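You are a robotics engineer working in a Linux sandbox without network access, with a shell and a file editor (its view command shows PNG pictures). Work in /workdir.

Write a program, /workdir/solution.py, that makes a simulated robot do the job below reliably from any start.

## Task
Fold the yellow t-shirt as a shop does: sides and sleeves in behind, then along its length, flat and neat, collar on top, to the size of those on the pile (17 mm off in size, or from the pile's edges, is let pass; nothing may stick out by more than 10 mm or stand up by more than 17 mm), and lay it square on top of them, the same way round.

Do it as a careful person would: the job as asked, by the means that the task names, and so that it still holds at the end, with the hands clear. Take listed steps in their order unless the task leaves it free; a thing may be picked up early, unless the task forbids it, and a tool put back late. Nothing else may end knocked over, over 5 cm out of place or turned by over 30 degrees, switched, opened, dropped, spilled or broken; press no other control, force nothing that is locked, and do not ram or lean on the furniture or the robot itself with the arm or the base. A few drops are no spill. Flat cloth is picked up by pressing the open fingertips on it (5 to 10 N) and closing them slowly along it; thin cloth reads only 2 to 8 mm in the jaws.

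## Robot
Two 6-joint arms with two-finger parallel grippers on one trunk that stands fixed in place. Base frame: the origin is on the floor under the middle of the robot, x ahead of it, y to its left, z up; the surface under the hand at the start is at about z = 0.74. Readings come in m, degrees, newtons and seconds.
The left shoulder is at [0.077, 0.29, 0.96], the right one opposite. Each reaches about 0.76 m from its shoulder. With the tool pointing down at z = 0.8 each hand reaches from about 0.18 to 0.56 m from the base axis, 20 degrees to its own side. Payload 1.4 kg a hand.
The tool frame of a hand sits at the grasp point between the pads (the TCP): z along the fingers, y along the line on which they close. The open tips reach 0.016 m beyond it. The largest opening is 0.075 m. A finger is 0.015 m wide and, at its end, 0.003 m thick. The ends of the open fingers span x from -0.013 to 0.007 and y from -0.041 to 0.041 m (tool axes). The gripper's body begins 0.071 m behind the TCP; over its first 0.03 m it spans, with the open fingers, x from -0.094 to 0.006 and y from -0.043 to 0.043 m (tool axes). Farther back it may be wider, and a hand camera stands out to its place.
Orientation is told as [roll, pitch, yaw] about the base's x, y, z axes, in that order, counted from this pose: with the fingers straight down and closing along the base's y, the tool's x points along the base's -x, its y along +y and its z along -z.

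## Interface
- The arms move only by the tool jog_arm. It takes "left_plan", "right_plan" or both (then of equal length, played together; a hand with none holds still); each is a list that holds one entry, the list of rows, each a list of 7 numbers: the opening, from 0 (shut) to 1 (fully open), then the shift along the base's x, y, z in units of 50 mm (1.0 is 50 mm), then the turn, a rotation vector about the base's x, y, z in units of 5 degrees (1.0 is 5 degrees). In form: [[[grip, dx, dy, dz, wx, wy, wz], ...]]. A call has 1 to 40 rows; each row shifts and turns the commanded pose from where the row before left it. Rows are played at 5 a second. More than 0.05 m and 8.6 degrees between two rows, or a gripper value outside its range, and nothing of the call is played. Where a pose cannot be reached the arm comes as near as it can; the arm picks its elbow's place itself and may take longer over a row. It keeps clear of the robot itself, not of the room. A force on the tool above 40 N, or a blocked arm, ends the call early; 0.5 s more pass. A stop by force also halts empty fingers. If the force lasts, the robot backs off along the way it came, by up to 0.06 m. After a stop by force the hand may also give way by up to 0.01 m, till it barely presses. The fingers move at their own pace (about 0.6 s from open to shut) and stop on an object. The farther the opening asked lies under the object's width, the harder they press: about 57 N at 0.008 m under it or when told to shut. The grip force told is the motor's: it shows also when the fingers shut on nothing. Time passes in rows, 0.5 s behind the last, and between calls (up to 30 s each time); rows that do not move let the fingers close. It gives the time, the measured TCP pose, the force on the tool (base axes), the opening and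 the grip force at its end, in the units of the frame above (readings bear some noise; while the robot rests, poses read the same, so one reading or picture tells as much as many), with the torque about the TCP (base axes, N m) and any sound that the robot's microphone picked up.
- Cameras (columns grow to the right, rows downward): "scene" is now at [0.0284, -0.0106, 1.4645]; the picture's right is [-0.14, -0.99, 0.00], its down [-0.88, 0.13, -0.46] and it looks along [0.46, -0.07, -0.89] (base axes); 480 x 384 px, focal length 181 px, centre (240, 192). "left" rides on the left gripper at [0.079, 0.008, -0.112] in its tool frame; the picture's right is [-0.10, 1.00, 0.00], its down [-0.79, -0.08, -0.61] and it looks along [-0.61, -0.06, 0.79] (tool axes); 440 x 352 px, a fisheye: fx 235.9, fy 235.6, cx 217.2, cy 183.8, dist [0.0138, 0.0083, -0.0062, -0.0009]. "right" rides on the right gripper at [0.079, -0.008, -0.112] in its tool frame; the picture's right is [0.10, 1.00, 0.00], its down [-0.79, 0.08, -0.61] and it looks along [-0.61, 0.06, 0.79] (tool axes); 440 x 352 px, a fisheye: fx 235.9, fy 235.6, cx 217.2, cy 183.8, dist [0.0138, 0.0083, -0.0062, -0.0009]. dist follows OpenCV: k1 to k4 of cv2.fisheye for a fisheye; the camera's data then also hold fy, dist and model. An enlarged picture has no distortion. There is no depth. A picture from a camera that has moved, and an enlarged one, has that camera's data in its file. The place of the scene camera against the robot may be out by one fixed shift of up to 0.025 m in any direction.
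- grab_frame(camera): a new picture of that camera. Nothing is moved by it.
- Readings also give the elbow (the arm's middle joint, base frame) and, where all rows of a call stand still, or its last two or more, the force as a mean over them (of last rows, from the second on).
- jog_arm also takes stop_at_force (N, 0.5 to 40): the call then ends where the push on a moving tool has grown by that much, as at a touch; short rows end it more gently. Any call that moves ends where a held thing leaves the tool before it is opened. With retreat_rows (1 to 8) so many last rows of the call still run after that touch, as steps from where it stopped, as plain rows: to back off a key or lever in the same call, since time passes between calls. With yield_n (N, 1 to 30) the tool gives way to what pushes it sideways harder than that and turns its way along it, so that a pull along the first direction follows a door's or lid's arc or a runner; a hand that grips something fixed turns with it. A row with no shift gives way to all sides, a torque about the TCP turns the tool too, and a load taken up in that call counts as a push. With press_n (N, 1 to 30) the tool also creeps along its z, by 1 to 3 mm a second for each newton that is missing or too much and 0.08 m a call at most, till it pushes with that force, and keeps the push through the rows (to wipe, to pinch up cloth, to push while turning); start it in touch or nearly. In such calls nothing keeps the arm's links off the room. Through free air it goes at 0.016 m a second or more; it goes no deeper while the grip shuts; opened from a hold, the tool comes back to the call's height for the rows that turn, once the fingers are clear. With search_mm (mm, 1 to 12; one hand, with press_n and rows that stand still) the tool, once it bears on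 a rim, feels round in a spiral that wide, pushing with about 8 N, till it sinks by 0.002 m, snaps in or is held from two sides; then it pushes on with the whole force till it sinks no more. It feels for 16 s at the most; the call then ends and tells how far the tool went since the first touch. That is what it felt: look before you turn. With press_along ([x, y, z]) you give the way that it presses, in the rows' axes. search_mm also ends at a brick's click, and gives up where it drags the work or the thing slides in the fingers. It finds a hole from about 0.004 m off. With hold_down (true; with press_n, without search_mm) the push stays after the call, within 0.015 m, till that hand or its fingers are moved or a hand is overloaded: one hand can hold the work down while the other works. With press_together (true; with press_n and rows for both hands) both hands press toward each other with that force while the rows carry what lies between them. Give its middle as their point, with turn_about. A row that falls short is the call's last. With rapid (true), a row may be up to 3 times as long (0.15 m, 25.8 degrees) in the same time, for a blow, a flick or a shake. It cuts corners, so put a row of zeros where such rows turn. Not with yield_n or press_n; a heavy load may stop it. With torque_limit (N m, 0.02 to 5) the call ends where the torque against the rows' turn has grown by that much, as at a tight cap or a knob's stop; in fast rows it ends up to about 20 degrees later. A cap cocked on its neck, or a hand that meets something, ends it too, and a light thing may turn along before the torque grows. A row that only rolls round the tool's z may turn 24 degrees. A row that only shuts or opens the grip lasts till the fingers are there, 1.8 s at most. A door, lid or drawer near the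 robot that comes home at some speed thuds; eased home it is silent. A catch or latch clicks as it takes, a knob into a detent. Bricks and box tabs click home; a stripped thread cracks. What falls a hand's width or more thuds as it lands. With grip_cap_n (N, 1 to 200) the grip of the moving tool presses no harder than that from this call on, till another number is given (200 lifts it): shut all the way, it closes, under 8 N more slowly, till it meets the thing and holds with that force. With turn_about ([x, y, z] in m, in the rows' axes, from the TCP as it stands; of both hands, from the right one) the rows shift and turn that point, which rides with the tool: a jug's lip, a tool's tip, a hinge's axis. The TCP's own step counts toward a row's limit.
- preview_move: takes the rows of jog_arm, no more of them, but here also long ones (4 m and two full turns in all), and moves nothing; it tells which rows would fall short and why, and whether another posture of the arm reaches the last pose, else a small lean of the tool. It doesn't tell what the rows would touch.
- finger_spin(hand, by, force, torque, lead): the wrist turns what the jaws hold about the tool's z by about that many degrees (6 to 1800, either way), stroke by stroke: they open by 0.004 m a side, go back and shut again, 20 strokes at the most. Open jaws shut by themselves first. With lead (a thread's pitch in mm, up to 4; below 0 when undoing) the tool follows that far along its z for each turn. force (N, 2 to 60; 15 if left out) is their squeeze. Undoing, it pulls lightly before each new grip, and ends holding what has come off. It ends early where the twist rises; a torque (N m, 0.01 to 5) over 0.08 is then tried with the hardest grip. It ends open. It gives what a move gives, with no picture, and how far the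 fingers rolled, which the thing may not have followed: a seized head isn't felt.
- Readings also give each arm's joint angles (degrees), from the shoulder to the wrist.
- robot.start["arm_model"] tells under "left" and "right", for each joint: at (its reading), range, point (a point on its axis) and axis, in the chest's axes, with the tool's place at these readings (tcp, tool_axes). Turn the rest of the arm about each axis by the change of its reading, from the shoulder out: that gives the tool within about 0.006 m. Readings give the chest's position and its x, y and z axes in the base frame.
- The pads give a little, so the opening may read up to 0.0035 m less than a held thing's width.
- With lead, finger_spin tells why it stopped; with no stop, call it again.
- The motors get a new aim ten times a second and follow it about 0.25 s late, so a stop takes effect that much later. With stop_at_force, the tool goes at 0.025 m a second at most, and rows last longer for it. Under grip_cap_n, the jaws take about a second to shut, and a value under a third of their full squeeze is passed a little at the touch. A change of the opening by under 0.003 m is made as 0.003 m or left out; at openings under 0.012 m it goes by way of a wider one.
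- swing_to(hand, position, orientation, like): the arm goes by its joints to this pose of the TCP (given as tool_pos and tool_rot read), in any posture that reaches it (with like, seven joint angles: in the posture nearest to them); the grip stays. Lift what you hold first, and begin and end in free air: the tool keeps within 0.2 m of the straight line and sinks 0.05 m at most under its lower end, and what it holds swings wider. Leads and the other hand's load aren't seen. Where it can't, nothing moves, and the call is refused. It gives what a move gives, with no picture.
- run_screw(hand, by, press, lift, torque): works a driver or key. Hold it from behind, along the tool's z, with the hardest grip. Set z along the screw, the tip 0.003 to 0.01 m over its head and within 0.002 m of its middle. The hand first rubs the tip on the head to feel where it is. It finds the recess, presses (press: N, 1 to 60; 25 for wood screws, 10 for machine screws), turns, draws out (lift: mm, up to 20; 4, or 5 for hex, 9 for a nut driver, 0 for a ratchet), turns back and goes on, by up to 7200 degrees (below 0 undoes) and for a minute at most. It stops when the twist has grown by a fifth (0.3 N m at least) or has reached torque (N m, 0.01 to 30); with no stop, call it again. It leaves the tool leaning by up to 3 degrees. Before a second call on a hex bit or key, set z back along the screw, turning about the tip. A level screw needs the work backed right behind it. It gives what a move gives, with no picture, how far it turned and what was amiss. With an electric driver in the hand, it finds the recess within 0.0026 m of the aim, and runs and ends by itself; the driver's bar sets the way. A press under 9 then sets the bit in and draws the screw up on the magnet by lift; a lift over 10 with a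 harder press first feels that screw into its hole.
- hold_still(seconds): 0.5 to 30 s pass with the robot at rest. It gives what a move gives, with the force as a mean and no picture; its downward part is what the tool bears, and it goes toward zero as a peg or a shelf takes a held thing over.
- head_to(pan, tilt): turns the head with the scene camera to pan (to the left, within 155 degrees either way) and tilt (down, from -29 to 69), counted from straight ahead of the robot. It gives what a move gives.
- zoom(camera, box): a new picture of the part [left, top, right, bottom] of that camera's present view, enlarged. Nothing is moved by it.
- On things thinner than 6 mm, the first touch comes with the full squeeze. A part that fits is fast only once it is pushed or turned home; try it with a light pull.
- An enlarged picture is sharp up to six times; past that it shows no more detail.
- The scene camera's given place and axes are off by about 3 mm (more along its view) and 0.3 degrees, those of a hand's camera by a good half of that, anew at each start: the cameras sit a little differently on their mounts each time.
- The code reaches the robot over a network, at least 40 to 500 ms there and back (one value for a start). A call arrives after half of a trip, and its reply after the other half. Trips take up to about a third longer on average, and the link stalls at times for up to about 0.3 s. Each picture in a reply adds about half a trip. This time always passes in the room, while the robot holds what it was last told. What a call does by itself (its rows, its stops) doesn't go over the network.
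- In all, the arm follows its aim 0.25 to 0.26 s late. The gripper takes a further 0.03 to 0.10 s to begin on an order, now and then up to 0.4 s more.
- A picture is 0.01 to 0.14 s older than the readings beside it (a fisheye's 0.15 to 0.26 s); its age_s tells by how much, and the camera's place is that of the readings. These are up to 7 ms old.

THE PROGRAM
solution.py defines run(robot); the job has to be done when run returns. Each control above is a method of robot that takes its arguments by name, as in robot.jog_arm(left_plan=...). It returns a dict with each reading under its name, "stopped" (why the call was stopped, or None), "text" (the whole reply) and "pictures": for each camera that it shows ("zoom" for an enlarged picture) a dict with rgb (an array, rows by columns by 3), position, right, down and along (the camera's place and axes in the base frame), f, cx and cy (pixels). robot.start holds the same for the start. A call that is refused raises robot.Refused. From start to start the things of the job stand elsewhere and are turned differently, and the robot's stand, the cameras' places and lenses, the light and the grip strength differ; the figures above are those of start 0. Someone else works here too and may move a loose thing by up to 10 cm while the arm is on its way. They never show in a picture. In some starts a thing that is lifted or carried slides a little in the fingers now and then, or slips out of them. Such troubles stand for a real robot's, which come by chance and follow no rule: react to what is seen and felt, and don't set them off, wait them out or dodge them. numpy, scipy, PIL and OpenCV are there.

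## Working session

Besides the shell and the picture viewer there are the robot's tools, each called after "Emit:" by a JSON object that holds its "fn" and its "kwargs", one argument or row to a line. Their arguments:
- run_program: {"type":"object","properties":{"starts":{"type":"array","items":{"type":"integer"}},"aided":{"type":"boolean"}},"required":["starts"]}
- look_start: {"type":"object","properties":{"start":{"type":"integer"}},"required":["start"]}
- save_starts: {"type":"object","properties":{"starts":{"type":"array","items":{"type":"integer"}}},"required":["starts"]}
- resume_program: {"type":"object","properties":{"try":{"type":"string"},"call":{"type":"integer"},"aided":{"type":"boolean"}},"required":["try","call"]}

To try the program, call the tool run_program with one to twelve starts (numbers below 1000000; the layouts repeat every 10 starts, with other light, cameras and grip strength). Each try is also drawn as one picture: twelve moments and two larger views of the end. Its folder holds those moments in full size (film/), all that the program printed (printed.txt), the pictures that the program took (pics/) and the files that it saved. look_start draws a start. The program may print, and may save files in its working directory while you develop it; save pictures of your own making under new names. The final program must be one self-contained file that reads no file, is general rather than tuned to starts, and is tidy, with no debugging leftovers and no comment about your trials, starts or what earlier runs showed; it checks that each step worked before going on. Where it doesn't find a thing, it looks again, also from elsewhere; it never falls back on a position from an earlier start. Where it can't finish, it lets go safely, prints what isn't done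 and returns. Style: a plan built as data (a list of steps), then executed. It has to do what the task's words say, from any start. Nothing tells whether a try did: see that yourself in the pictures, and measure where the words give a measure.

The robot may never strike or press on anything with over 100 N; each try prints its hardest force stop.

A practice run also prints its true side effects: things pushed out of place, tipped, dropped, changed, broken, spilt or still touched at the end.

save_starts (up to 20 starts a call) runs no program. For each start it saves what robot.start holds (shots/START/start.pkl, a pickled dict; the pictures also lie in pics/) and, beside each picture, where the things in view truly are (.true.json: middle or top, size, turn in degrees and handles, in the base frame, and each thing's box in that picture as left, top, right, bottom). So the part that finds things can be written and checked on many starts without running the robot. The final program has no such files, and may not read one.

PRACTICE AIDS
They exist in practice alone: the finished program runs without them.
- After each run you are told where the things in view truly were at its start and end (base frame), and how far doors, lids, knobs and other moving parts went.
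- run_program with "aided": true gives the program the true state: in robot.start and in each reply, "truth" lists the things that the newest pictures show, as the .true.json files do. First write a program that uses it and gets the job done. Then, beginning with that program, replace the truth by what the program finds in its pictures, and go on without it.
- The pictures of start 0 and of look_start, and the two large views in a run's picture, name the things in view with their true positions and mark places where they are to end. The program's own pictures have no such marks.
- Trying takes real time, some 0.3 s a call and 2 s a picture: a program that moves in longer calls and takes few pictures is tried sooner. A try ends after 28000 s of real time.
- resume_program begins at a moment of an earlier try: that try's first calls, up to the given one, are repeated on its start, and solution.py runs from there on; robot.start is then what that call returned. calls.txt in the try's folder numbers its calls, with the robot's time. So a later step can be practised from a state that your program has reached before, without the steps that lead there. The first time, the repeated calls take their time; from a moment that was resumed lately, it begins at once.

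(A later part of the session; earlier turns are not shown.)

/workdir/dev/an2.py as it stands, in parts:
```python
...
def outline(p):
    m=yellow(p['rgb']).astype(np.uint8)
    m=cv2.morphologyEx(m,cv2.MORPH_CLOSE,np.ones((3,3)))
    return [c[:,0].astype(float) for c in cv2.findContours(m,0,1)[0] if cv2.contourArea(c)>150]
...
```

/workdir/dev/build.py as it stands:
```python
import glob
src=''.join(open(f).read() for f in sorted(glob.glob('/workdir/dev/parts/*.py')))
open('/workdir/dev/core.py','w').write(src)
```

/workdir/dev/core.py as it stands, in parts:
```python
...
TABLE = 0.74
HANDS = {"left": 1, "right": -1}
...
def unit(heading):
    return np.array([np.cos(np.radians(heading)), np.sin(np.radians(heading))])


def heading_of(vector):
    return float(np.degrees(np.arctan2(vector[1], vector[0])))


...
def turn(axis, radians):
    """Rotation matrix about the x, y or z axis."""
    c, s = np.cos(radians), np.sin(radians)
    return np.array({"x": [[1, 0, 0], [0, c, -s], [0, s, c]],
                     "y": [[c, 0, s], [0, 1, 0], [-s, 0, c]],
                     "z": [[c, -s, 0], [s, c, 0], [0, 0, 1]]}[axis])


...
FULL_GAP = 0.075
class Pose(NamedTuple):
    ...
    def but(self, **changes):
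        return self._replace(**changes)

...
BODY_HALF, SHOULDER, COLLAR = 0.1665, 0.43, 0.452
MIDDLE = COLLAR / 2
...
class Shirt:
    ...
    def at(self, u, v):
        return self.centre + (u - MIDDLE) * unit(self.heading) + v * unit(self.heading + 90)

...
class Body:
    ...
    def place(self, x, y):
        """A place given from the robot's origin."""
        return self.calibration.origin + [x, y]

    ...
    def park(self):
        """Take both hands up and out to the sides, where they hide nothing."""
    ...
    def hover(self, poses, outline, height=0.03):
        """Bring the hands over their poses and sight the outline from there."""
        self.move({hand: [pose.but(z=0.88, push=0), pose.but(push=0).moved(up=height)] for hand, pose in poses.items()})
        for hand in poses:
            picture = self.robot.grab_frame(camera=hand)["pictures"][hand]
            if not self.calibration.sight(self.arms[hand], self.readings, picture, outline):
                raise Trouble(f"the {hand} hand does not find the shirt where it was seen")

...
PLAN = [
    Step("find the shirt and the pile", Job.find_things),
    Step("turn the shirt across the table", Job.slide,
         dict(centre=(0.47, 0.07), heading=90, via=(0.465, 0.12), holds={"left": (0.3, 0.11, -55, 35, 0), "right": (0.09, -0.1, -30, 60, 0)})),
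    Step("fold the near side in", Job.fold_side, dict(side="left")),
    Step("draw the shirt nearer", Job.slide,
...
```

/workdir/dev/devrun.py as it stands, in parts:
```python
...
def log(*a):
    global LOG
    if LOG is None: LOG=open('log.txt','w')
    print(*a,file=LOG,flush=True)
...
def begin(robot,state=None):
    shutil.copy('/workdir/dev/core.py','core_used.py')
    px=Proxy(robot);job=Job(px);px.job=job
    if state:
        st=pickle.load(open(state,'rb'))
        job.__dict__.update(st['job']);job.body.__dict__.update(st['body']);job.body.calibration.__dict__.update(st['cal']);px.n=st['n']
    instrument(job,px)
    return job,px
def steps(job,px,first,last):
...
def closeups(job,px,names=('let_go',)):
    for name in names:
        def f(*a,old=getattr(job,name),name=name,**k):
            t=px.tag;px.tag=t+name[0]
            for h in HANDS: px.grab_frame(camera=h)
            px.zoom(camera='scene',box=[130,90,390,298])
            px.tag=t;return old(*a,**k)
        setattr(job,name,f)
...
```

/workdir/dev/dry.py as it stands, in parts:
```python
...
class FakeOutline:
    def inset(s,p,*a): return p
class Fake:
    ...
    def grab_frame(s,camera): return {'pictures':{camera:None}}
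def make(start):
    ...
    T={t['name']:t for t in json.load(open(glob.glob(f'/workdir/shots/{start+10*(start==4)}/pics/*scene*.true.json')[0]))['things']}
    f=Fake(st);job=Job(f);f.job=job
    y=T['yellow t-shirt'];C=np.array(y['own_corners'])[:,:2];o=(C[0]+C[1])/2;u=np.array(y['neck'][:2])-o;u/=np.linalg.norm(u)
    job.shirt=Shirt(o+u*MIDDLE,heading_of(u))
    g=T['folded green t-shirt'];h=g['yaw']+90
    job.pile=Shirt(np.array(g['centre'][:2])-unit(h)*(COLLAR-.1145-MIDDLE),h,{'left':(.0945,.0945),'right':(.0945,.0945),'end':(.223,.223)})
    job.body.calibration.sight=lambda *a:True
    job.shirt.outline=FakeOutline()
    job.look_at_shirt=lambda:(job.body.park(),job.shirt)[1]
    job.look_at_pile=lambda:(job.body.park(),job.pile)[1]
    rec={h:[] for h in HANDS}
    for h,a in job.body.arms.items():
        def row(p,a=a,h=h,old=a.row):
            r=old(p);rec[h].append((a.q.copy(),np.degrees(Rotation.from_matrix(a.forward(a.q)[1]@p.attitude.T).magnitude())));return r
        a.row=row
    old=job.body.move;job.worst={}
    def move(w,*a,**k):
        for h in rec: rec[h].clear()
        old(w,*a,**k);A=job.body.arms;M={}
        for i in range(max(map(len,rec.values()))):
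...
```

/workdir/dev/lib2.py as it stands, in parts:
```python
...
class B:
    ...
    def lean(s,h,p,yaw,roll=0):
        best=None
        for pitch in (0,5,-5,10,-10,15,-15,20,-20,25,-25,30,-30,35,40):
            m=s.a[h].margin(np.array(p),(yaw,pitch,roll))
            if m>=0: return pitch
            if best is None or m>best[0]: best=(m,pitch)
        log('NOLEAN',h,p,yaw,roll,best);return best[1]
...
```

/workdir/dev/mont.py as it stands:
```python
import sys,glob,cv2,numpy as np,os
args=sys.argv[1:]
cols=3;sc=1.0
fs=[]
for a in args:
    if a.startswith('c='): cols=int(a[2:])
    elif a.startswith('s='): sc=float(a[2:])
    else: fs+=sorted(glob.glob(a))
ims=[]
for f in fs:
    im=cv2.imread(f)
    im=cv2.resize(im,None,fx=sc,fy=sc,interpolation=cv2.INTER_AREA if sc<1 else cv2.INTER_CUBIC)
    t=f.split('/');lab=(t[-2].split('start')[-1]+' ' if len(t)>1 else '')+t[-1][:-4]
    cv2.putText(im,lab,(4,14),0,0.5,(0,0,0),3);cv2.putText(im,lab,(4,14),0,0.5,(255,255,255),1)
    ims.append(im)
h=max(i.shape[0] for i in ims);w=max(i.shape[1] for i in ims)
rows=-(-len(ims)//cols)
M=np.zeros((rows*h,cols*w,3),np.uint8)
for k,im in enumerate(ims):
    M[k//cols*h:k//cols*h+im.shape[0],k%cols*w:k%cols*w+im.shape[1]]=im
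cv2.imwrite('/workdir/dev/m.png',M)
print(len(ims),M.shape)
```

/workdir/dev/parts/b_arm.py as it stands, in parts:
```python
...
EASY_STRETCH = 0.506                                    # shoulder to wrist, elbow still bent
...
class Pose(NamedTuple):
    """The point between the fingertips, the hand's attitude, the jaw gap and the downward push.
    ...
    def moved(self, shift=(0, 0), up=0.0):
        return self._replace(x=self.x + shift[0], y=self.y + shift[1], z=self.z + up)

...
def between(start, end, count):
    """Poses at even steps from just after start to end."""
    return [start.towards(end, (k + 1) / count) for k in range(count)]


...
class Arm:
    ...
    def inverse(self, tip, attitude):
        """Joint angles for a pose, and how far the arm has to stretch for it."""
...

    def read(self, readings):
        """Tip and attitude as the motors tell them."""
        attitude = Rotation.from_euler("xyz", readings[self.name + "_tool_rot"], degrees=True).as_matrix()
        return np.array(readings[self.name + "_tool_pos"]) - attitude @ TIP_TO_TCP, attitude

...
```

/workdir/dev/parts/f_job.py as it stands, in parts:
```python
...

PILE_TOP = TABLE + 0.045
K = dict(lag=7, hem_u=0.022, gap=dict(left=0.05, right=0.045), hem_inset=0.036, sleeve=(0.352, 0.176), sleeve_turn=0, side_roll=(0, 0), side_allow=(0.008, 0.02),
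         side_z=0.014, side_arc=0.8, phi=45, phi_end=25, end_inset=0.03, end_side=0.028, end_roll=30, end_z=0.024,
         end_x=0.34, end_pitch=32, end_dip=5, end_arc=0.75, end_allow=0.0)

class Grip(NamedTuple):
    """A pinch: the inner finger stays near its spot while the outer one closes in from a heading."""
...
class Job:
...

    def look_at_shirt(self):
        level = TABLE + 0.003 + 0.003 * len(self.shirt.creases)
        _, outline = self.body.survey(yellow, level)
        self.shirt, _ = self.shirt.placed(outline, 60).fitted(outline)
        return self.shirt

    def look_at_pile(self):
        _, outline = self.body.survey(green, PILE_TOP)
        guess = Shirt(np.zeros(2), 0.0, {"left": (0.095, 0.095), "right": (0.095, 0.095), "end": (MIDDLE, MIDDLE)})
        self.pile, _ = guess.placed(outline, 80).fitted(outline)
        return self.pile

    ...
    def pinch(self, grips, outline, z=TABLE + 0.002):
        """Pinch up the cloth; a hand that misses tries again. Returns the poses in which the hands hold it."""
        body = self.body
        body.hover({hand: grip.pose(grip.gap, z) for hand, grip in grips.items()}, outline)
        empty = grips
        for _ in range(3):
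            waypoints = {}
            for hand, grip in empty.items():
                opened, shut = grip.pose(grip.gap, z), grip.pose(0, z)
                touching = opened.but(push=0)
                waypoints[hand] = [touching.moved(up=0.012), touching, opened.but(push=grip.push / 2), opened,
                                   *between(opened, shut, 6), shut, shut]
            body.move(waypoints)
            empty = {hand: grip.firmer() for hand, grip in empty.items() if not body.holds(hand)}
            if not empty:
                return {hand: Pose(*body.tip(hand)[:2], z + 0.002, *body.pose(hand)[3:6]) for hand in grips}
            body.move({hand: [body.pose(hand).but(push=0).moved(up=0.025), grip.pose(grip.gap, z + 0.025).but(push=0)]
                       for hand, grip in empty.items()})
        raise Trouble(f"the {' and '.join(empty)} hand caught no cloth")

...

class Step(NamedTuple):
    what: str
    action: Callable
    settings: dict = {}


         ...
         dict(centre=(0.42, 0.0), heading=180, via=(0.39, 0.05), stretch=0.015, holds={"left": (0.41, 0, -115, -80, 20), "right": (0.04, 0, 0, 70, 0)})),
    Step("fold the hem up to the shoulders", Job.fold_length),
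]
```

View /workdir/dev/m.png

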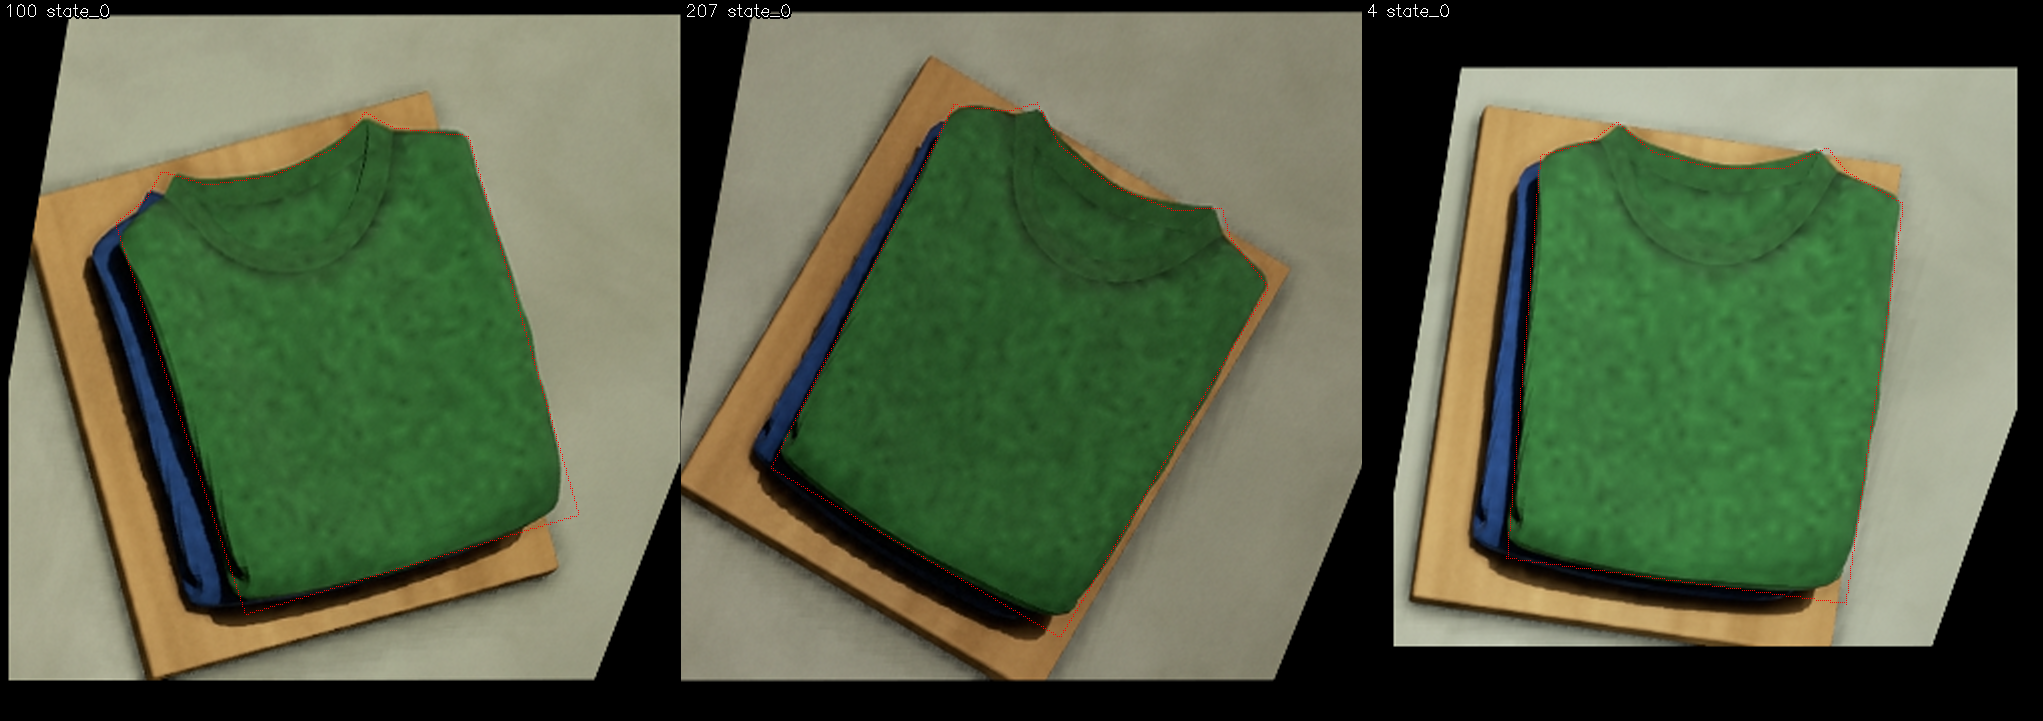

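```bash
cd /workdir && python - <<'E'
p='dev/parts/f_job.py';s=open(p).read()
a=s.index("class Step(")
s=s[:a].rstrip()+'''

    def push_board(self, start, goal):
        """Push the board by a long edge with the open right hand, along an arc from one (middle, heading) to another."""
        (first, heading), (last, final) = start, goal
        twist, chord = final - heading, last - first
        drift = unit(heading_of(chord) - heading - twist / 2)
        side = np.sign(drift[1])
        across = -side * (BOARD_HALF + 0.008) + 0.004
        bend = BOARD_GYRATION ** 2 * np.radians(twist) / np.linalg.norm(chord)
        along = np.clip((bend + across * drift[0]) / drift[1], -0.08, 0.08) + 0.004

        def fingers(part, clear=0.0):
            swing = np.radians(twist) / 2
            way = part * np.sinc(part * swing / np.pi) / np.sinc(swing / np.pi)
            middle = first + way * turn("z", (part - 1) * swing)[:2, :2] @ chord
            now = heading + part * twist
            xy = middle + along * unit(now) + (across - side * clear) * unit(now + 90)
            return Pose(*xy, TABLE + 0.003, now - 90, 7 - 19 * side, gap=FULL_GAP)

        self.body.hover({"right": fingers(0, 0.025)}, self.pile.outline if side > 0 else self.shirt.outline, 0.1)
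        path = [fingers(part) for part in np.linspace(0, 1, 3 + int(np.linalg.norm(chord) / 0.012))]
        self.body.move({"right": [fingers(0, 0.025).moved(up=0.02), fingers(0, 0.025), fingers(0, 0.012), *path, path[-1],
                                  fingers(1, 0.02), fingers(1, 0.025).moved(up=0.1)]})

    def fetch_pile(self):
        """Push the board to where both hands reach the pile."""
        pile = self.look_at_pile()
        self.home = pile.middle, pile.axis
        goal, heading = self.body.place(*K["lay_at"]), K["lay_heading"]
        square = 90 + (pile.axis + heading) / 2
        way = unit(np.clip(heading_of(goal - pile.middle), square - 22, square + 22))
        self.push_board(self.home, (pile.middle + way * (goal - pile.middle)[1] / way[1], heading))
        self.look_at_pile()

    def return_pile(self):
        self.push_board((self.pile.middle, self.pile.axis), self.home)
        self.body.park()

    def lay_on_pile(self):
        """Lift the packet by its fold, which lies away from the robot, and lay it over on the pile, collar first."""
        body, shirt, pile = self.body, self.shirt, self.pile
        outwards, length = shirt.axis - 180, shirt.length
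        grips = {}
        for hand, side in ("left", "right"), ("right", "left"):
            u = shirt.end(HANDS[side] * 0.07) + K["lay_inset"]
            spot = shirt.outline.inset(shirt.at(u, shirt.across(u) + HANDS[side] * (shirt.width / 2 - K["lay_side"])), outwards, K["lay_inset"])
            grips[hand] = Grip(spot, outwards, outwards - 90, K["lay_pitch"][hand], 5, 0.05)
        held = self.pinch(grips, shirt.outline, TABLE + 0.005)
        waypoints = {}
        for hand, pose in held.items():
            across = (pose.xy - shirt.middle) @ unit(outwards + 90) + 0.0015 * HANDS[hand]
            end = pile.middle + across * unit(pile.axis + 90) - (length / 2 - K["lay_bite"]) * unit(pile.axis)
            last = Pose(*end, PILE_TOP + K["lay_z"], pile.axis - 90, pose.pitch, K["lay_roll"])
            first = last.moved((length + K["lay_drag"]) * unit(pile.axis), length - 0.02)
            hung = pose.moved(-0.12 * unit(outwards)).but(z=first.z + 0.015, roll=45)
            waypoints[hand] = [pose.moved(up=0.01), *between(pose.moved(up=0.02), hung, 12), hung,
                               *between(hung, first.moved(up=0.015), 14), first, first, *between(first, last, 14)]
        body.move(waypoints)
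        self.let_go({hand: pile.axis + 180 for hand in HANDS})
        self.shirt = replace(shirt, heading=pile.axis, centre=pile.centre)
        self.look_at_shirt(PILE_TOP + 0.022)


'''+s[a:]
s=s.replace('''    def look_at_shirt(self):
        level = TABLE + 0.003 + 0.003 * len(self.shirt.creases)
''','''    def look_at_shirt(self, level=None):
        level = level or TABLE + (0.003, 0.006, 0.009, 0.018)[len(self.shirt.creases)]
''')
s=s.replace("PILE_TOP = TABLE + 0.045\n","PILE_TOP = TABLE + 0.045\nBOARD_HALF, BOARD_GYRATION = 0.11, 0.09\n")
s=s.replace("end_allow=0.0)","end_allow=0.012,\n         lay_at=(0.42, -0.25), lay_heading=5, lay_inset=0.036, lay_side=0.027, lay_pitch=dict(left=30, right=-10), lay_bite=0.015, lay_z=0.025, lay_roll=50, lay_drag=0.0)")
s=s.replace('''Job.fold_length),
''','''Job.fold_length),
    Step("push the pile within reach of both hands", Job.fetch_pile),
    Step("lay the shirt on the pile", Job.lay_on_pile),
    Step("push the pile back", Job.return_pile),
''')
s=s.replace("body.hover({hand: grip.pose(grip.gap, z) for hand, grip in grips.items()}, outline)","body.hover({hand: grip.pose(grip.gap, z) for hand, grip in grips.items()}, outline,\n                   0.03 + 0.002 * max(max(grip.pitch, 0) for grip in grips.values()))")
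s=s.replace("waypoints[hand] = [touching.moved(up=0.012), touching,","waypoints[hand] = [touching.moved(up=0.03), touching.moved(up=0.012), touching,")
open(p,'w').write(s)
p='dev/dry.py';s=open(p).read()
s=s.replace("job.look_at_shirt=lambda:","job.look_at_shirt=lambda *a:")
s=s.replace("    rec={h:[] for h in HANDS}\n","""    job.pile.outline=FakeOutline()
    def push(a,b,old=job.push_board):
        old(a,b);job.pile=replace(job.pile,heading=b[1],centre=b[0]-unit(b[1])*(COLLAR-.1145-MIDDLE));print('   pile',start,b[0].round(3),b[1])
    job.push_board=push
    def let_go(a,old=job.let_go):
        job.at=np.mean([job.body.pose(h).xy for h in HANDS],0);old(a)
    job.let_go=let_go
    def after(st):
        if st.action is Job.fold_length: job.shirt.centre=job.at+[.2,0]
    job.fake_after=after
    rec={h:[] for h in HANDS}
""")
open(p,'w').write(s)
E
python dev/dry.py '[4]' | tail -34 | head -24;  python dev/dry.py 'range(10)'
```

```text
     slide        n= 25 lplate=13@16 lJ6=9@0 rlean=-34@18
     park         n= 17 rlean=-34@1
fold the hem up to the shoulders 76
     hover        n= 15 llean=-7@13 rlean=-7@13
     pinch        n= 14 llean=-3@0 rlean=-3@0
     fold_length  n= 26 ltable=33@6 rtable=32@6 hands=26@13 llean=-17@6 rlean=-17@6
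     let_go       n=  7 
     park         n= 18 
push the pile within reach of both hands 96
     hover        n= 15 rJ4=12@10 rlean=-12@13
     push_board   n= 25 rlean=-8@0
   pile 4 [ 0.42 -0.25] 5
     park         n= 13 
lay the shirt on the pile 109
     hover        n= 15 rJ6=10@14 rJ4=12@11 hands=26@14 llean=-4@12 rlean=-4@12
     pinch        n= 14 rJ6=9@11 hands=25@1
     lay_on_pile  n= 44 lplate=13@43 rplate=31@43 rJ6=6@5 hands=22@12 llean=-4@27 rlean=-4@12
     let_go       n=  7 lplate=7@4 rplate=16@4 hands=28@5
     park         n= 17 lplate=34@0 hands=28@0
push the pile back 132
     hover        n= 13 rJ6=6@10 rlean=-12@11
     push_board   n= 25 rJ6=6@23 rlean=-12@1
   pile 4 [ 0.469 -0.4  ] -8.0
     park         n= 15 rJ6=6@0
   pile 0 [ 0.42 -0.25] 5
   pile 0 [ 0.484 -0.418] 16.0
   pile 1 [ 0.42 -0.25] 5
   pile 1 [ 0.436 -0.368] 13.0
   pile 2 [ 0.42 -0.25] 5
   pile 2 [ 0.503 -0.437] 20.0
   pile 3 [ 0.42 -0.25] 5
   pile 3 [ 0.451 -0.359] -12.0
   pile 4 [ 0.42 -0.25] 5
   pile 4 [ 0.469 -0.4  ] -8.0
   pile 5 [ 0.42 -0.25] 5
   pile 5 [ 0.433 -0.383] 1.0
   pile 6 [ 0.453 -0.25 ] 5
   pile 6 [ 0.513 -0.392] -3.0
   pile 7 [ 0.441 -0.25 ] 5
   pile 7 [ 0.473 -0.44 ] -30.0
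   pile 8 [ 0.42 -0.25] 5
   pile 8 [ 0.412 -0.434] 1.0
   pile 9 [ 0.42 -0.25] 5
   pile 9 [ 0.514 -0.449] 27.0
turn the shirt across the table : rplate=27#5 llean=-30#0 rlean=-22#9
fold the near side in : 
draw the shirt nearer : 
fold the far side in : llean=-2#0
turn the collar towards the robot : lplate=13#4 lJ6=9#0 rlean=-34#4
fold the hem up to the shoulders : ltable=33#1 rtable=32#0 hands=26#0 llean=-17#1 rlean=-17#0
push the pile within reach of both hands : rJ4=12#4 rlean=-39#9
lay the shirt on the pile : lplate=7#0 rplate=16#0 rJ6=6#0 rJ4=12#0 hands=22#0 llean=-9#6 rlean=-4#0
push the pile back : rJ6=6#6 rJ4=12#7 rlean=-14#7
time 145.70000000000005
```

```bash
cd /workdir && python - <<'E'
p='dev/parts/b_arm.py';s=open(p).read()
s=s.replace('''    def read(self, readings):''','''    def level(self, pose, limit):
        """A pose pitched on towards a limit until the arm reaches it with no other lean."""
        for pitch in np.linspace(pose.pitch, limit, 60):
            if self.inverse(np.array(pose[:3]) - self.offset, pose.but(pitch=pitch).attitude)[1] <= EASY_STRETCH:
                break
        return pose.but(pitch=pitch)

    def read(self, readings):''')
open(p,'w').write(s)
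p='dev/parts/f_job.py';s=open(p).read()
s=s.replace("            return Pose(*xy, TABLE + 0.003, now - 90, 7 - 19 * side, gap=FULL_GAP)\n","            return self.body.arms[\"right\"].level(Pose(*xy, TABLE + 0.003, now - 90, 7 - 17 * side, gap=FULL_GAP), 28)\n")
s=s.replace("fingers(0, 0.025).moved(up=0.02), fingers(0, 0.025), fingers(0, 0.012)","fingers(0, 0.02).moved(up=0.02), fingers(0, 0.02), fingers(0, 0.01)").replace('{"right": fingers(0, 0.025)}','{"right": fingers(0, 0.02)}')
s=s.replace("lay_at=(0.42, -0.25)","lay_at=(0.435, -0.25)").replace("lay_pitch=dict(left=30, right=-10)","lay_pitch=dict(left=32, right=-13)")
s=s.replace("        self.body.move({\"right\": [fingers(0, 0.02).moved","        DEBUG and print('    pitch',np.round([p.pitch for p in path[::3]]),round(along,3))\n        self.body.move({\"right\": [fingers(0, 0.02).moved").replace("PILE_TOP = TABLE","DEBUG=0\nPILE_TOP = TABLE")
open(p,'w').write(s)
E
python dev/dry.py 'range(10)' 'core.DEBUG=1'; sed -i '/DEBUG/d' dev/parts/f_job.py; python dev/build.py
```

```text
    pitch [  7.  -3. -10. -10. -10. -10.] 0.007
   pile 0 [ 0.435 -0.25 ] 5
    pitch [24. 24. 24. 24. 24. 24.] -0.017
   pile 0 [ 0.484 -0.418] 16.0
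    pitch [-10. -10. -10. -10.] -0.023
   pile 1 [ 0.435 -0.25 ] 5
    pitch [24. 24. 24. 24.] 0.013
   pile 1 [ 0.436 -0.368] 13.0
    pitch [ 16.   7.  -2. -10. -10. -10. -10.] 0.008
   pile 2 [ 0.435 -0.25 ] 5
    pitch [24. 24. 24. 24. 24. 24. 24.] -0.023
   pile 2 [ 0.503 -0.437] 20.0
    pitch [-10. -10. -10. -10.] 0.05
   pile 3 [ 0.435 -0.25 ] 5
    pitch [24. 24. 24. 24.] 0.001
   pile 3 [ 0.451 -0.359] -12.0
    pitch [-10. -10. -10. -10. -10.] 0.045
   pile 4 [ 0.435 -0.25 ] 5
    pitch [24. 24. 24. 24. 24.] -0.015
   pile 4 [ 0.469 -0.4  ] -8.0
    pitch [-10. -10. -10. -10. -10.] 0.001
   pile 5 [ 0.435 -0.25 ] 5
    pitch [24. 24. 24. 24. 24.] 0.016
   pile 5 [ 0.433 -0.383] 1.0
    pitch [ 27.  13.  -0. -10. -10.] 0.058
   pile 6 [ 0.453 -0.25 ] 5
    pitch [24. 24. 24. 24. 24.] -0.037
   pile 6 [ 0.513 -0.392] -3.0
    pitch [-10. -10. -10. -10. -10. -10. -10.] 0.078
   pile 7 [ 0.441 -0.25 ] 5
    pitch [24. 24. 24. 24. 24. 24. 24.] -0.018
   pile 7 [ 0.473 -0.44 ] -30.0
    pitch [-10. -10. -10. -10. -10. -10.] -0.013
   pile 8 [ 0.435 -0.25 ] 5
    pitch [24. 24. 24. 24. 24. 24.] 0.029
   pile 8 [ 0.412 -0.434] 1.0
    pitch [ 22.  13.   3.  -8. -10. -10. -10.] 0.001
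   pile 9 [ 0.435 -0.25 ] 5
    pitch [24. 24. 24. 24. 24. 24. 24.] -0.023
   pile 9 [ 0.514 -0.449] 27.0
turn the shirt across the table : rplate=27#5 llean=-30#0 rlean=-22#9
fold the near side in : 
draw the shirt nearer : 
fold the far side in : llean=-2#0
turn the collar towards the robot : lplate=13#4 lJ6=9#0 rlean=-34#4
fold the hem up to the shoulders : ltable=33#1 rtable=32#0 hands=26#0 llean=-17#1 rlean=-17#0
push the pile within reach of both hands : rlean=-7#6
lay the shirt on the pile : lplate=16#0 rplate=25#0 rJ6=6#0 hands=34#0 llean=-8#6 rlean=-3#0
push the pile back : rJ6=6#4 rJ4=12#7 rlean=-13#7
time 144.5
```

```bash
cd /workdir && cat > solution.py <<'E'
import sys; sys.path.insert(0,'/workdir/dev')
from devrun import *
def run(robot):
    job,px=begin(robot,'/workdir/runs/017_start100/state_6.pkl');closeups(job,px)
    steps(job,px,7,10)
    job.look_at_shirt(PILE_TOP+.022);log(px.truth)
E
```

```text
(no output)
```

Emit:
{"fn": "resume_program", "kwargs": {
  "try": "017_start100",
  "call": 63,
  "aided": true
}}

```text
start 100: the program ran to its end; ended at 153 s after 29 calls; force stops 0; side effects: shirt board was pushed out of place; picture: runs/020_start100/film.png
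truly, at the start (base frame, m): yellow t-shirt middle [0.549, -0.022, 0.742], its own corners (two of the hem, then the upper outer ends) [[0.32, -0.191, 0.742], [0.316, 0.142, 0.742], [0.661, 0.232, 0.743], [0.667, -0.273, 0.743]], the middle of its top edge [0.752, -0.019, 0.742], 100% lying open; folded green t-shirt middle [0.484, -0.418, 0.78], turned -74.0 degrees; folded blue t-shirt middle [0.493, -0.406, 0.759], turned -76.0 degrees; linen board middle [0.488, -0.412, 0.744], turned -75.0 degrees
truly, at the end (base frame, m): yellow t-shirt middle [0.422, -0.248, 0.803], its own corners (two of the hem, then the upper outer ends) [[0.517, -0.151, 0.794], [0.526, -0.324, 0.798], [0.481, -0.282, 0.798], [0.464, -0.176, 0.804]], the middle of its top edge [0.533, -0.221, 0.792], 31% lying open; folded green t-shirt middle [0.444, -0.255, 0.78], turned -80.0 degrees; folded blue t-shirt middle [0.458, -0.242, 0.759], turned -85.0 degrees; linen board middle [0.455, -0.245, 0.744], turned -86.0 degrees
TROUBLE 9 the right hand does not find the shirt where it was seen
```

```bash
cd /workdir; cat runs/020_start100/log.txt | cut -c1-420; python dev/mont.py c=4 s=1 'runs/020_start100/s[789]*.png'
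```

```text
## 7 push the pile within reach of both hands
   65 pile c=[ 360.7 -445. ] h=16.2 ax=17.2 left=[67.6 81.9] right=[100.2  99.3] end=[227.9 228.7] W=178 L=224 res=1.6 out=3.5 in=-9.1 top 0.774
   66 hover      t=109 w=5 r p=[ 517 -550  843] o=[-73  13   0] err=[ 2.2 -0.1 -0.1] F=[-8.2  3.7 -1.5] op=75.0 gf=0
   67 sight r True [1.  6.5] innov [ 4.9  1.6  5.3  0.7 -0.1  0.4] sd [1.5 1.2 1.6 0.8 0.7 0.5]
   68 push_board t=115 w=19 r p=[ 439 -386  843] o=[-85 -10   0] err=[-1.5 -1.  -0.4] F=[-3.4  1.4 -2.9] op=75.0 gf=0
   71 pile c=[ 322.1 -262.7] h=7.0 ax=6.5 left=[75.5 84.7] right=[80.1 97.8] end=[232.7 227.1] W=177 L=222 res=1.4 out=5.9 in=-8.6 top 0.774
== state 7 saved at call 71
## 8 lay the shirt on the pile
   72 hover      t=123 w=28 l p=[510  70 839] o=[-95  32  -5] err=[ 1.8 -2.6 -5.6] F=[-15.3   5.2  -1.7] op=50.0 gf=0
   72 hover      t=123 w=28 r p=[499 -78 839] o=[-95 -13  -5] err=[ 0.7 -0.7  0.1] F=[2.8 0.8 2.6] op=50.2 gf=0
   73 sight l True [0.9 6. ] innov [ 6.6  2.   1.5 -0.1 -0.2 -0.1] sd [1.4 2.4 2.1 0.7 0.5 0.6]
   74 sight r True [0.9 7.4] innov [ 4.3 -0.2  4.8  1.4  0.7 -0.3] sd [1.5 1.8 2.2 0.7 0.6 0.6]
   75 pinch      t=126 w=81 l p=[487  72 745] o=[-95  32  -5] err=[15.5 -7.1 11.8] F=[ 7.2 -1.4  6.6] op=8.0 gf=19
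   75 pinch      t=126 w=81 r p=[476 -76 745] o=[-95 -13  -5] err=[14.7 -1.3  6.2] F=[5.3 0.2 5.8] op=6.8 gf=13
   78 lay_on_pil t=137 w=190 l p=[ 330 -196  810] o=[-84  32  50] err=[64.3  6.6 61.1] F=[0.7 1.8 3.3] op=7.0 gf=14
   78 lay_on_pil t=137 w=190 r p=[ 346 -341  810] o=[-84 -13  50] err=[66.8  7.9 60.8] F=[ 2.7 -0.3  3.5] op=6.7 gf=12
   79 lay_on_pil t=139 w=209 l p=[ 330 -196  810] o=[-84  32  50] err=[ 2.8 -2.5  1.4] F=[0.2 5.  4.9] op=7.0 gf=14
   79 lay_on_pil t=139 w=209 r p=[ 346 -341  810] o=[-84 -13  50] err=[-0.5  1.6 -0.6] F=[ 0.3 -0.2  3.7] op=6.7 gf=11
   83 let_go     t=142 w=239 l p=[ 295 -200  870] o=[-84  32  50] err=[-1.3 -0.8 -4.4] F=[ 0.8  1.4 -3.5] op=18.1 gf=0
   83 let_go     t=142 w=239 r p=[ 312 -345  870] o=[-84 -13  50] err=[ 0.1  0.6 -0.5] F=[ 2.   0.2 -6.8] op=17.7 gf=0
   86 shirt c=[ 309.9 -263.4] h=12.1 ax=6.5 left=[ 99.6 113.7] right=[ 45.4 143. ] end=[222.3 196.1] W=231 L=243 res=3.9 out=6.4 in=-22.0 top 0.821
== state 8 saved at call 86
## 9 push the pile back
   87 hover      t=150 w=251 r p=[ 415 -114  843] o=[-84  24   0] err=[-1.8 -0.1 -0.3] F=[-3.1 -3.   1.5] op=74.9 gf=0
   88 sight r False [ 0.4 18.7]
TROUBLE the right hand does not find the shirt where it was seen
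   92 shirt c=[ 307.8 -257. ] h=10.5 ax=6.8 left=[ 88.6 111.7] right=[ 61.9 141.7] end=[220.8 221.4] W=231 L=231 res=4.0 out=17.6 in=-16.3 top 0.821
{'name': 'yellow t-shirt', 'centre': [0.422, -0.248, 0.803], 'corners': [[0.317, -0.173, 0.8], [0.335, -0.35, 0.812], [0.542, -0.32, 0.802], [0.51, -0.132, 0.803]], 'top_z': 0.821, 'own_corners': [[0.517, -0.151, 0.794], [0.526, -0.324, 0.798], [0.481, -0.282, 0.798], [0.464, -0.176, 0.804]], 'lies_open': 0.31, 'neck': [0.533, -0.221, 0.792]}
12 (1152, 1920, 3)
```

View /workdir/dev/m.png

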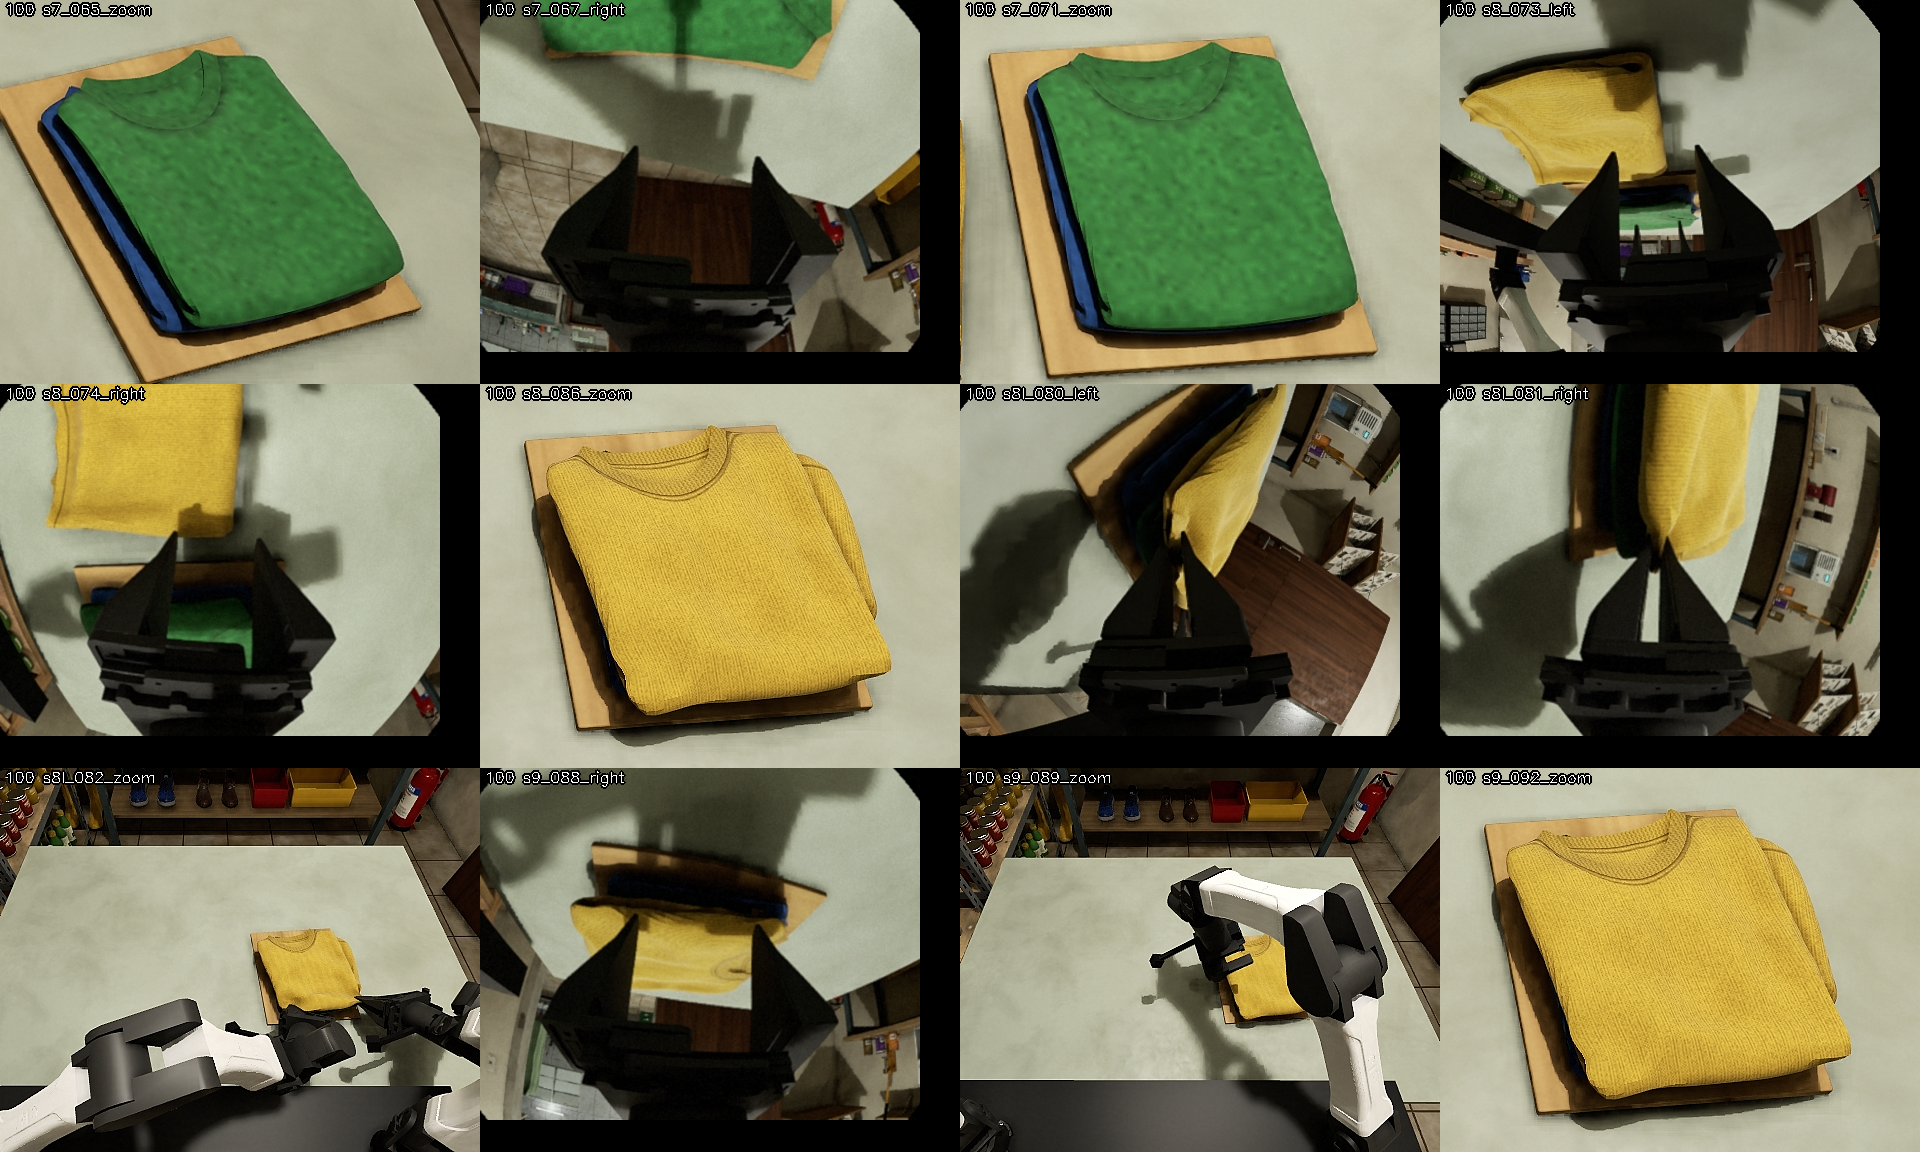

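```bash
cd /workdir
ls runs/020_start100/film; cat runs/020_start100/calls.txt | tail -22
```

```text
00_106s.png
01_106s.png
02_115s.png
03_115s.png
04_119s.png
05_126s.png
06_137s.png
07_146s.png
08_146s.png
09_146s.png
10_153s.png
11_153s.png
71 118.8 s zoom
72 122.6 s jog_arm
73 122.7 s grab_frame
74 122.9 s grab_frame
75 126.4 s jog_arm
76 127.5 s hold_still
77 128.6 s hold_still
78 137.2 s jog_arm
79 138.8 s jog_arm
80 138.9 s grab_frame
81 139.1 s grab_frame
82 139.2 s zoom
83 141.5 s jog_arm
84 145.8 s jog_arm
85 145.9 s grab_frame
86 146.1 s zoom
87 149.5 s jog_arm
88 149.6 s grab_frame
89 149.8 s zoom
90 153.0 s jog_arm
91 153.1 s grab_frame
92 153.2 s zoom
```

View /workdir/runs/020_start100/film.png

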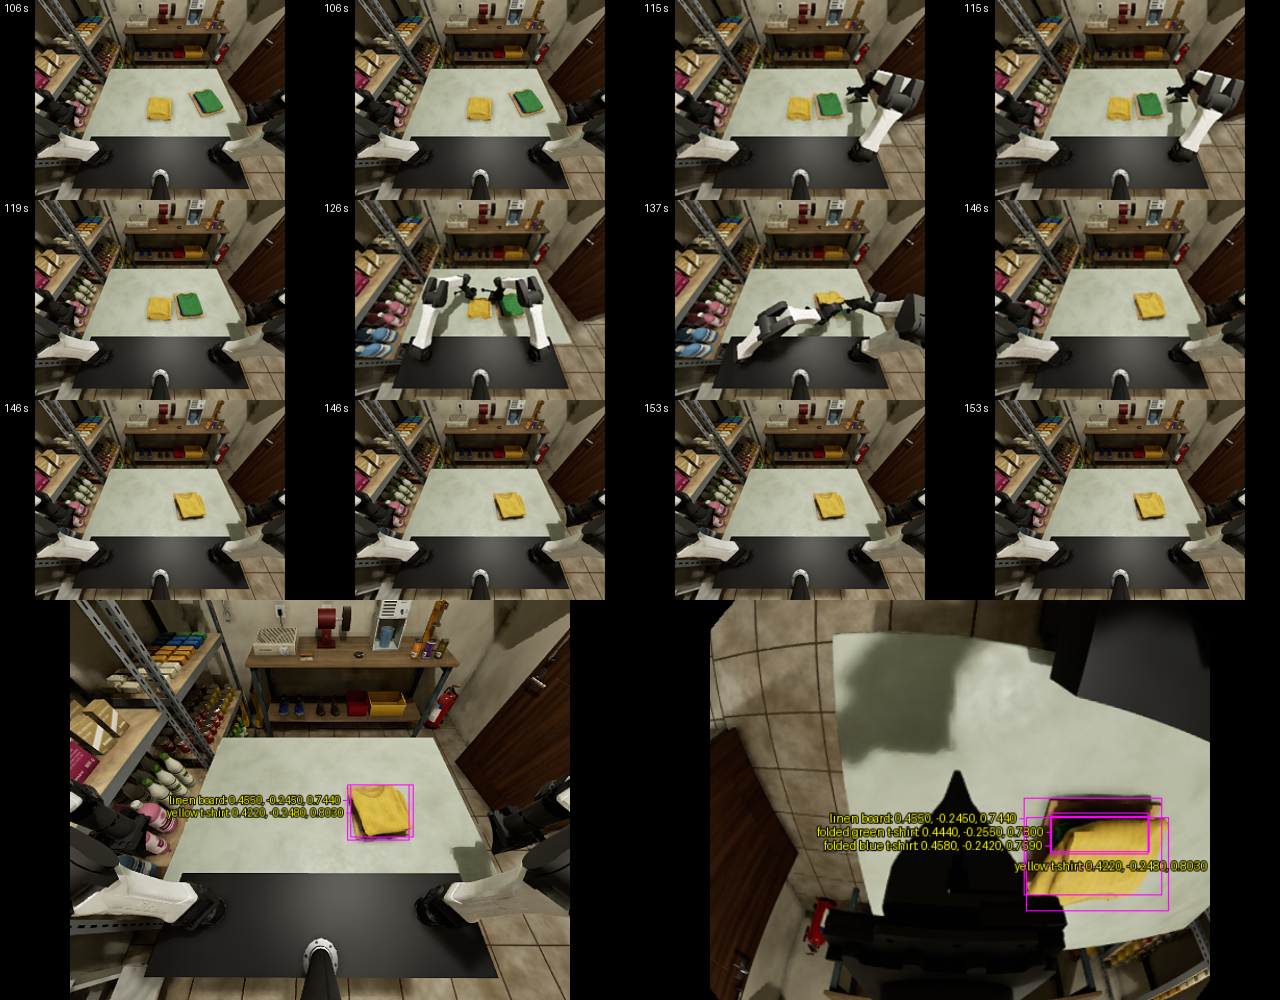

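```bash
cd /workdir && python - <<'E'
import pickle,glob
for f in sorted(glob.glob('/workdir/runs/020_start100/s[78]_*zoom.pkl')):
    print(f[-16:],[(t['name'][:12],t['centre'],t.get('yaw')) for t in pickle.load(open(f,'rb'))[1]])
E
cat >> dev/devrun.py <<'E'
def filmed(job,px,fn,cuts,box=[150,70,410,278],hands=HANDS):
    body=job.body;old=body.move
    def move(w,*a,**k):
        import sys
        n=len(list(w.values())[0])
        if sys._getframe(1).f_code.co_name!=fn or n<=max(cuts): return old(w,*a,**k)
        for i,j in zip([0]+cuts,cuts+[n]):
            old({h:p[i:j] for h,p in w.items()},*a,**k)
            t=px.tag;px.tag=t+'f'
            for h in hands: px.grab_frame(camera=h)
            px.zoom(camera='scene',box=box);px.tag=t
    body.move=move
E
cat > solution.py <<'E'
import sys; sys.path.insert(0,'/workdir/dev')
from devrun import *
def run(robot):
    K.update(lay_bite=.025)
    job,px=begin(robot,'/workdir/runs/020_start100/state_7.pkl');filmed(job,px,'lay_on_pile',[1,8,14,30,35,39])
    steps(job,px,8,9)
    log(px.truth)
E
```

```text
/s7_065_zoom.pkl [('yellow t-shi', [0.423, 0.006, 0.752], None), ('folded green', [0.484, -0.418, 0.78], -74.0), ('folded blue ', [0.493, -0.406, 0.759], -76.0), ('linen board', [0.488, -0.412, 0.744], -75.0)]
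/s7_071_zoom.pkl [('yellow t-shi', [0.423, 0.006, 0.752], None), ('folded green', [0.45, -0.25, 0.78], -84.0), ('folded blue ', [0.462, -0.242, 0.759], -87.0), ('linen board', [0.455, -0.245, 0.744], -86.0)]
/s8_086_zoom.pkl [('yellow t-shi', [0.422, -0.248, 0.803], None), ('folded green', [0.444, -0.255, 0.78], -80.0), ('folded blue ', [0.458, -0.242, 0.759], -85.0), ('linen board', [0.455, -0.245, 0.744], -86.0)]
```

Emit:
{"fn": "resume_program", "kwargs": {
  "try": "020_start100",
  "call": 71,
  "aided": true
}}

```text
start 100: the program crashed; ended at 156 s after 38 calls; force stops 0; side effects: shirt board was pushed out of place; picture: runs/021_start100/film.png
truly, at the start (base frame, m): yellow t-shirt middle [0.549, -0.022, 0.742], its own corners (two of the hem, then the upper outer ends) [[0.32, -0.191, 0.742], [0.316, 0.142, 0.742], [0.661, 0.232, 0.743], [0.667, -0.273, 0.743]], the middle of its top edge [0.752, -0.019, 0.742], 100% lying open; folded green t-shirt middle [0.484, -0.418, 0.78], turned -74.0 degrees; folded blue t-shirt middle [0.493, -0.406, 0.759], turned -76.0 degrees; linen board middle [0.488, -0.412, 0.744], turned -75.0 degrees
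truly, at the end (base frame, m): yellow t-shirt middle [0.431, -0.246, 0.802], its own corners (two of the hem, then the upper outer ends) [[0.52, -0.161, 0.8], [0.536, -0.319, 0.795], [0.493, -0.281, 0.798], [0.471, -0.175, 0.808]], the middle of its top edge [0.538, -0.216, 0.792], 31% lying open; folded green t-shirt middle [0.445, -0.254, 0.78], turned -80.0 degrees; folded blue t-shirt middle [0.458, -0.242, 0.759], turned -84.0 degrees; linen board middle [0.455, -0.245, 0.744], turned -86.0 degrees
Traceback (most recent call last):
  File "solution.py", line 6, in run
    steps(job,px,8,9)
    ~~~~~^^^^^^^^^^^^
  File "/workdir/dev/devrun.py", line 71, in steps
    save(job,px,i)
    ~~~~^^^^^^^^^^
  File "/workdir/dev/devrun.py", line 53, in save
    pickle.dump(st,open(f'state_{i}.pkl','wb'));log(f'== state {i} saved at call {px.n}')
    ~~~~~~~~~~~^^^^^^^^^^^^^^^^^^^^^^^^^^^^^^^^
AttributeError: Can't get local object 'filmed.<locals>.move'
```

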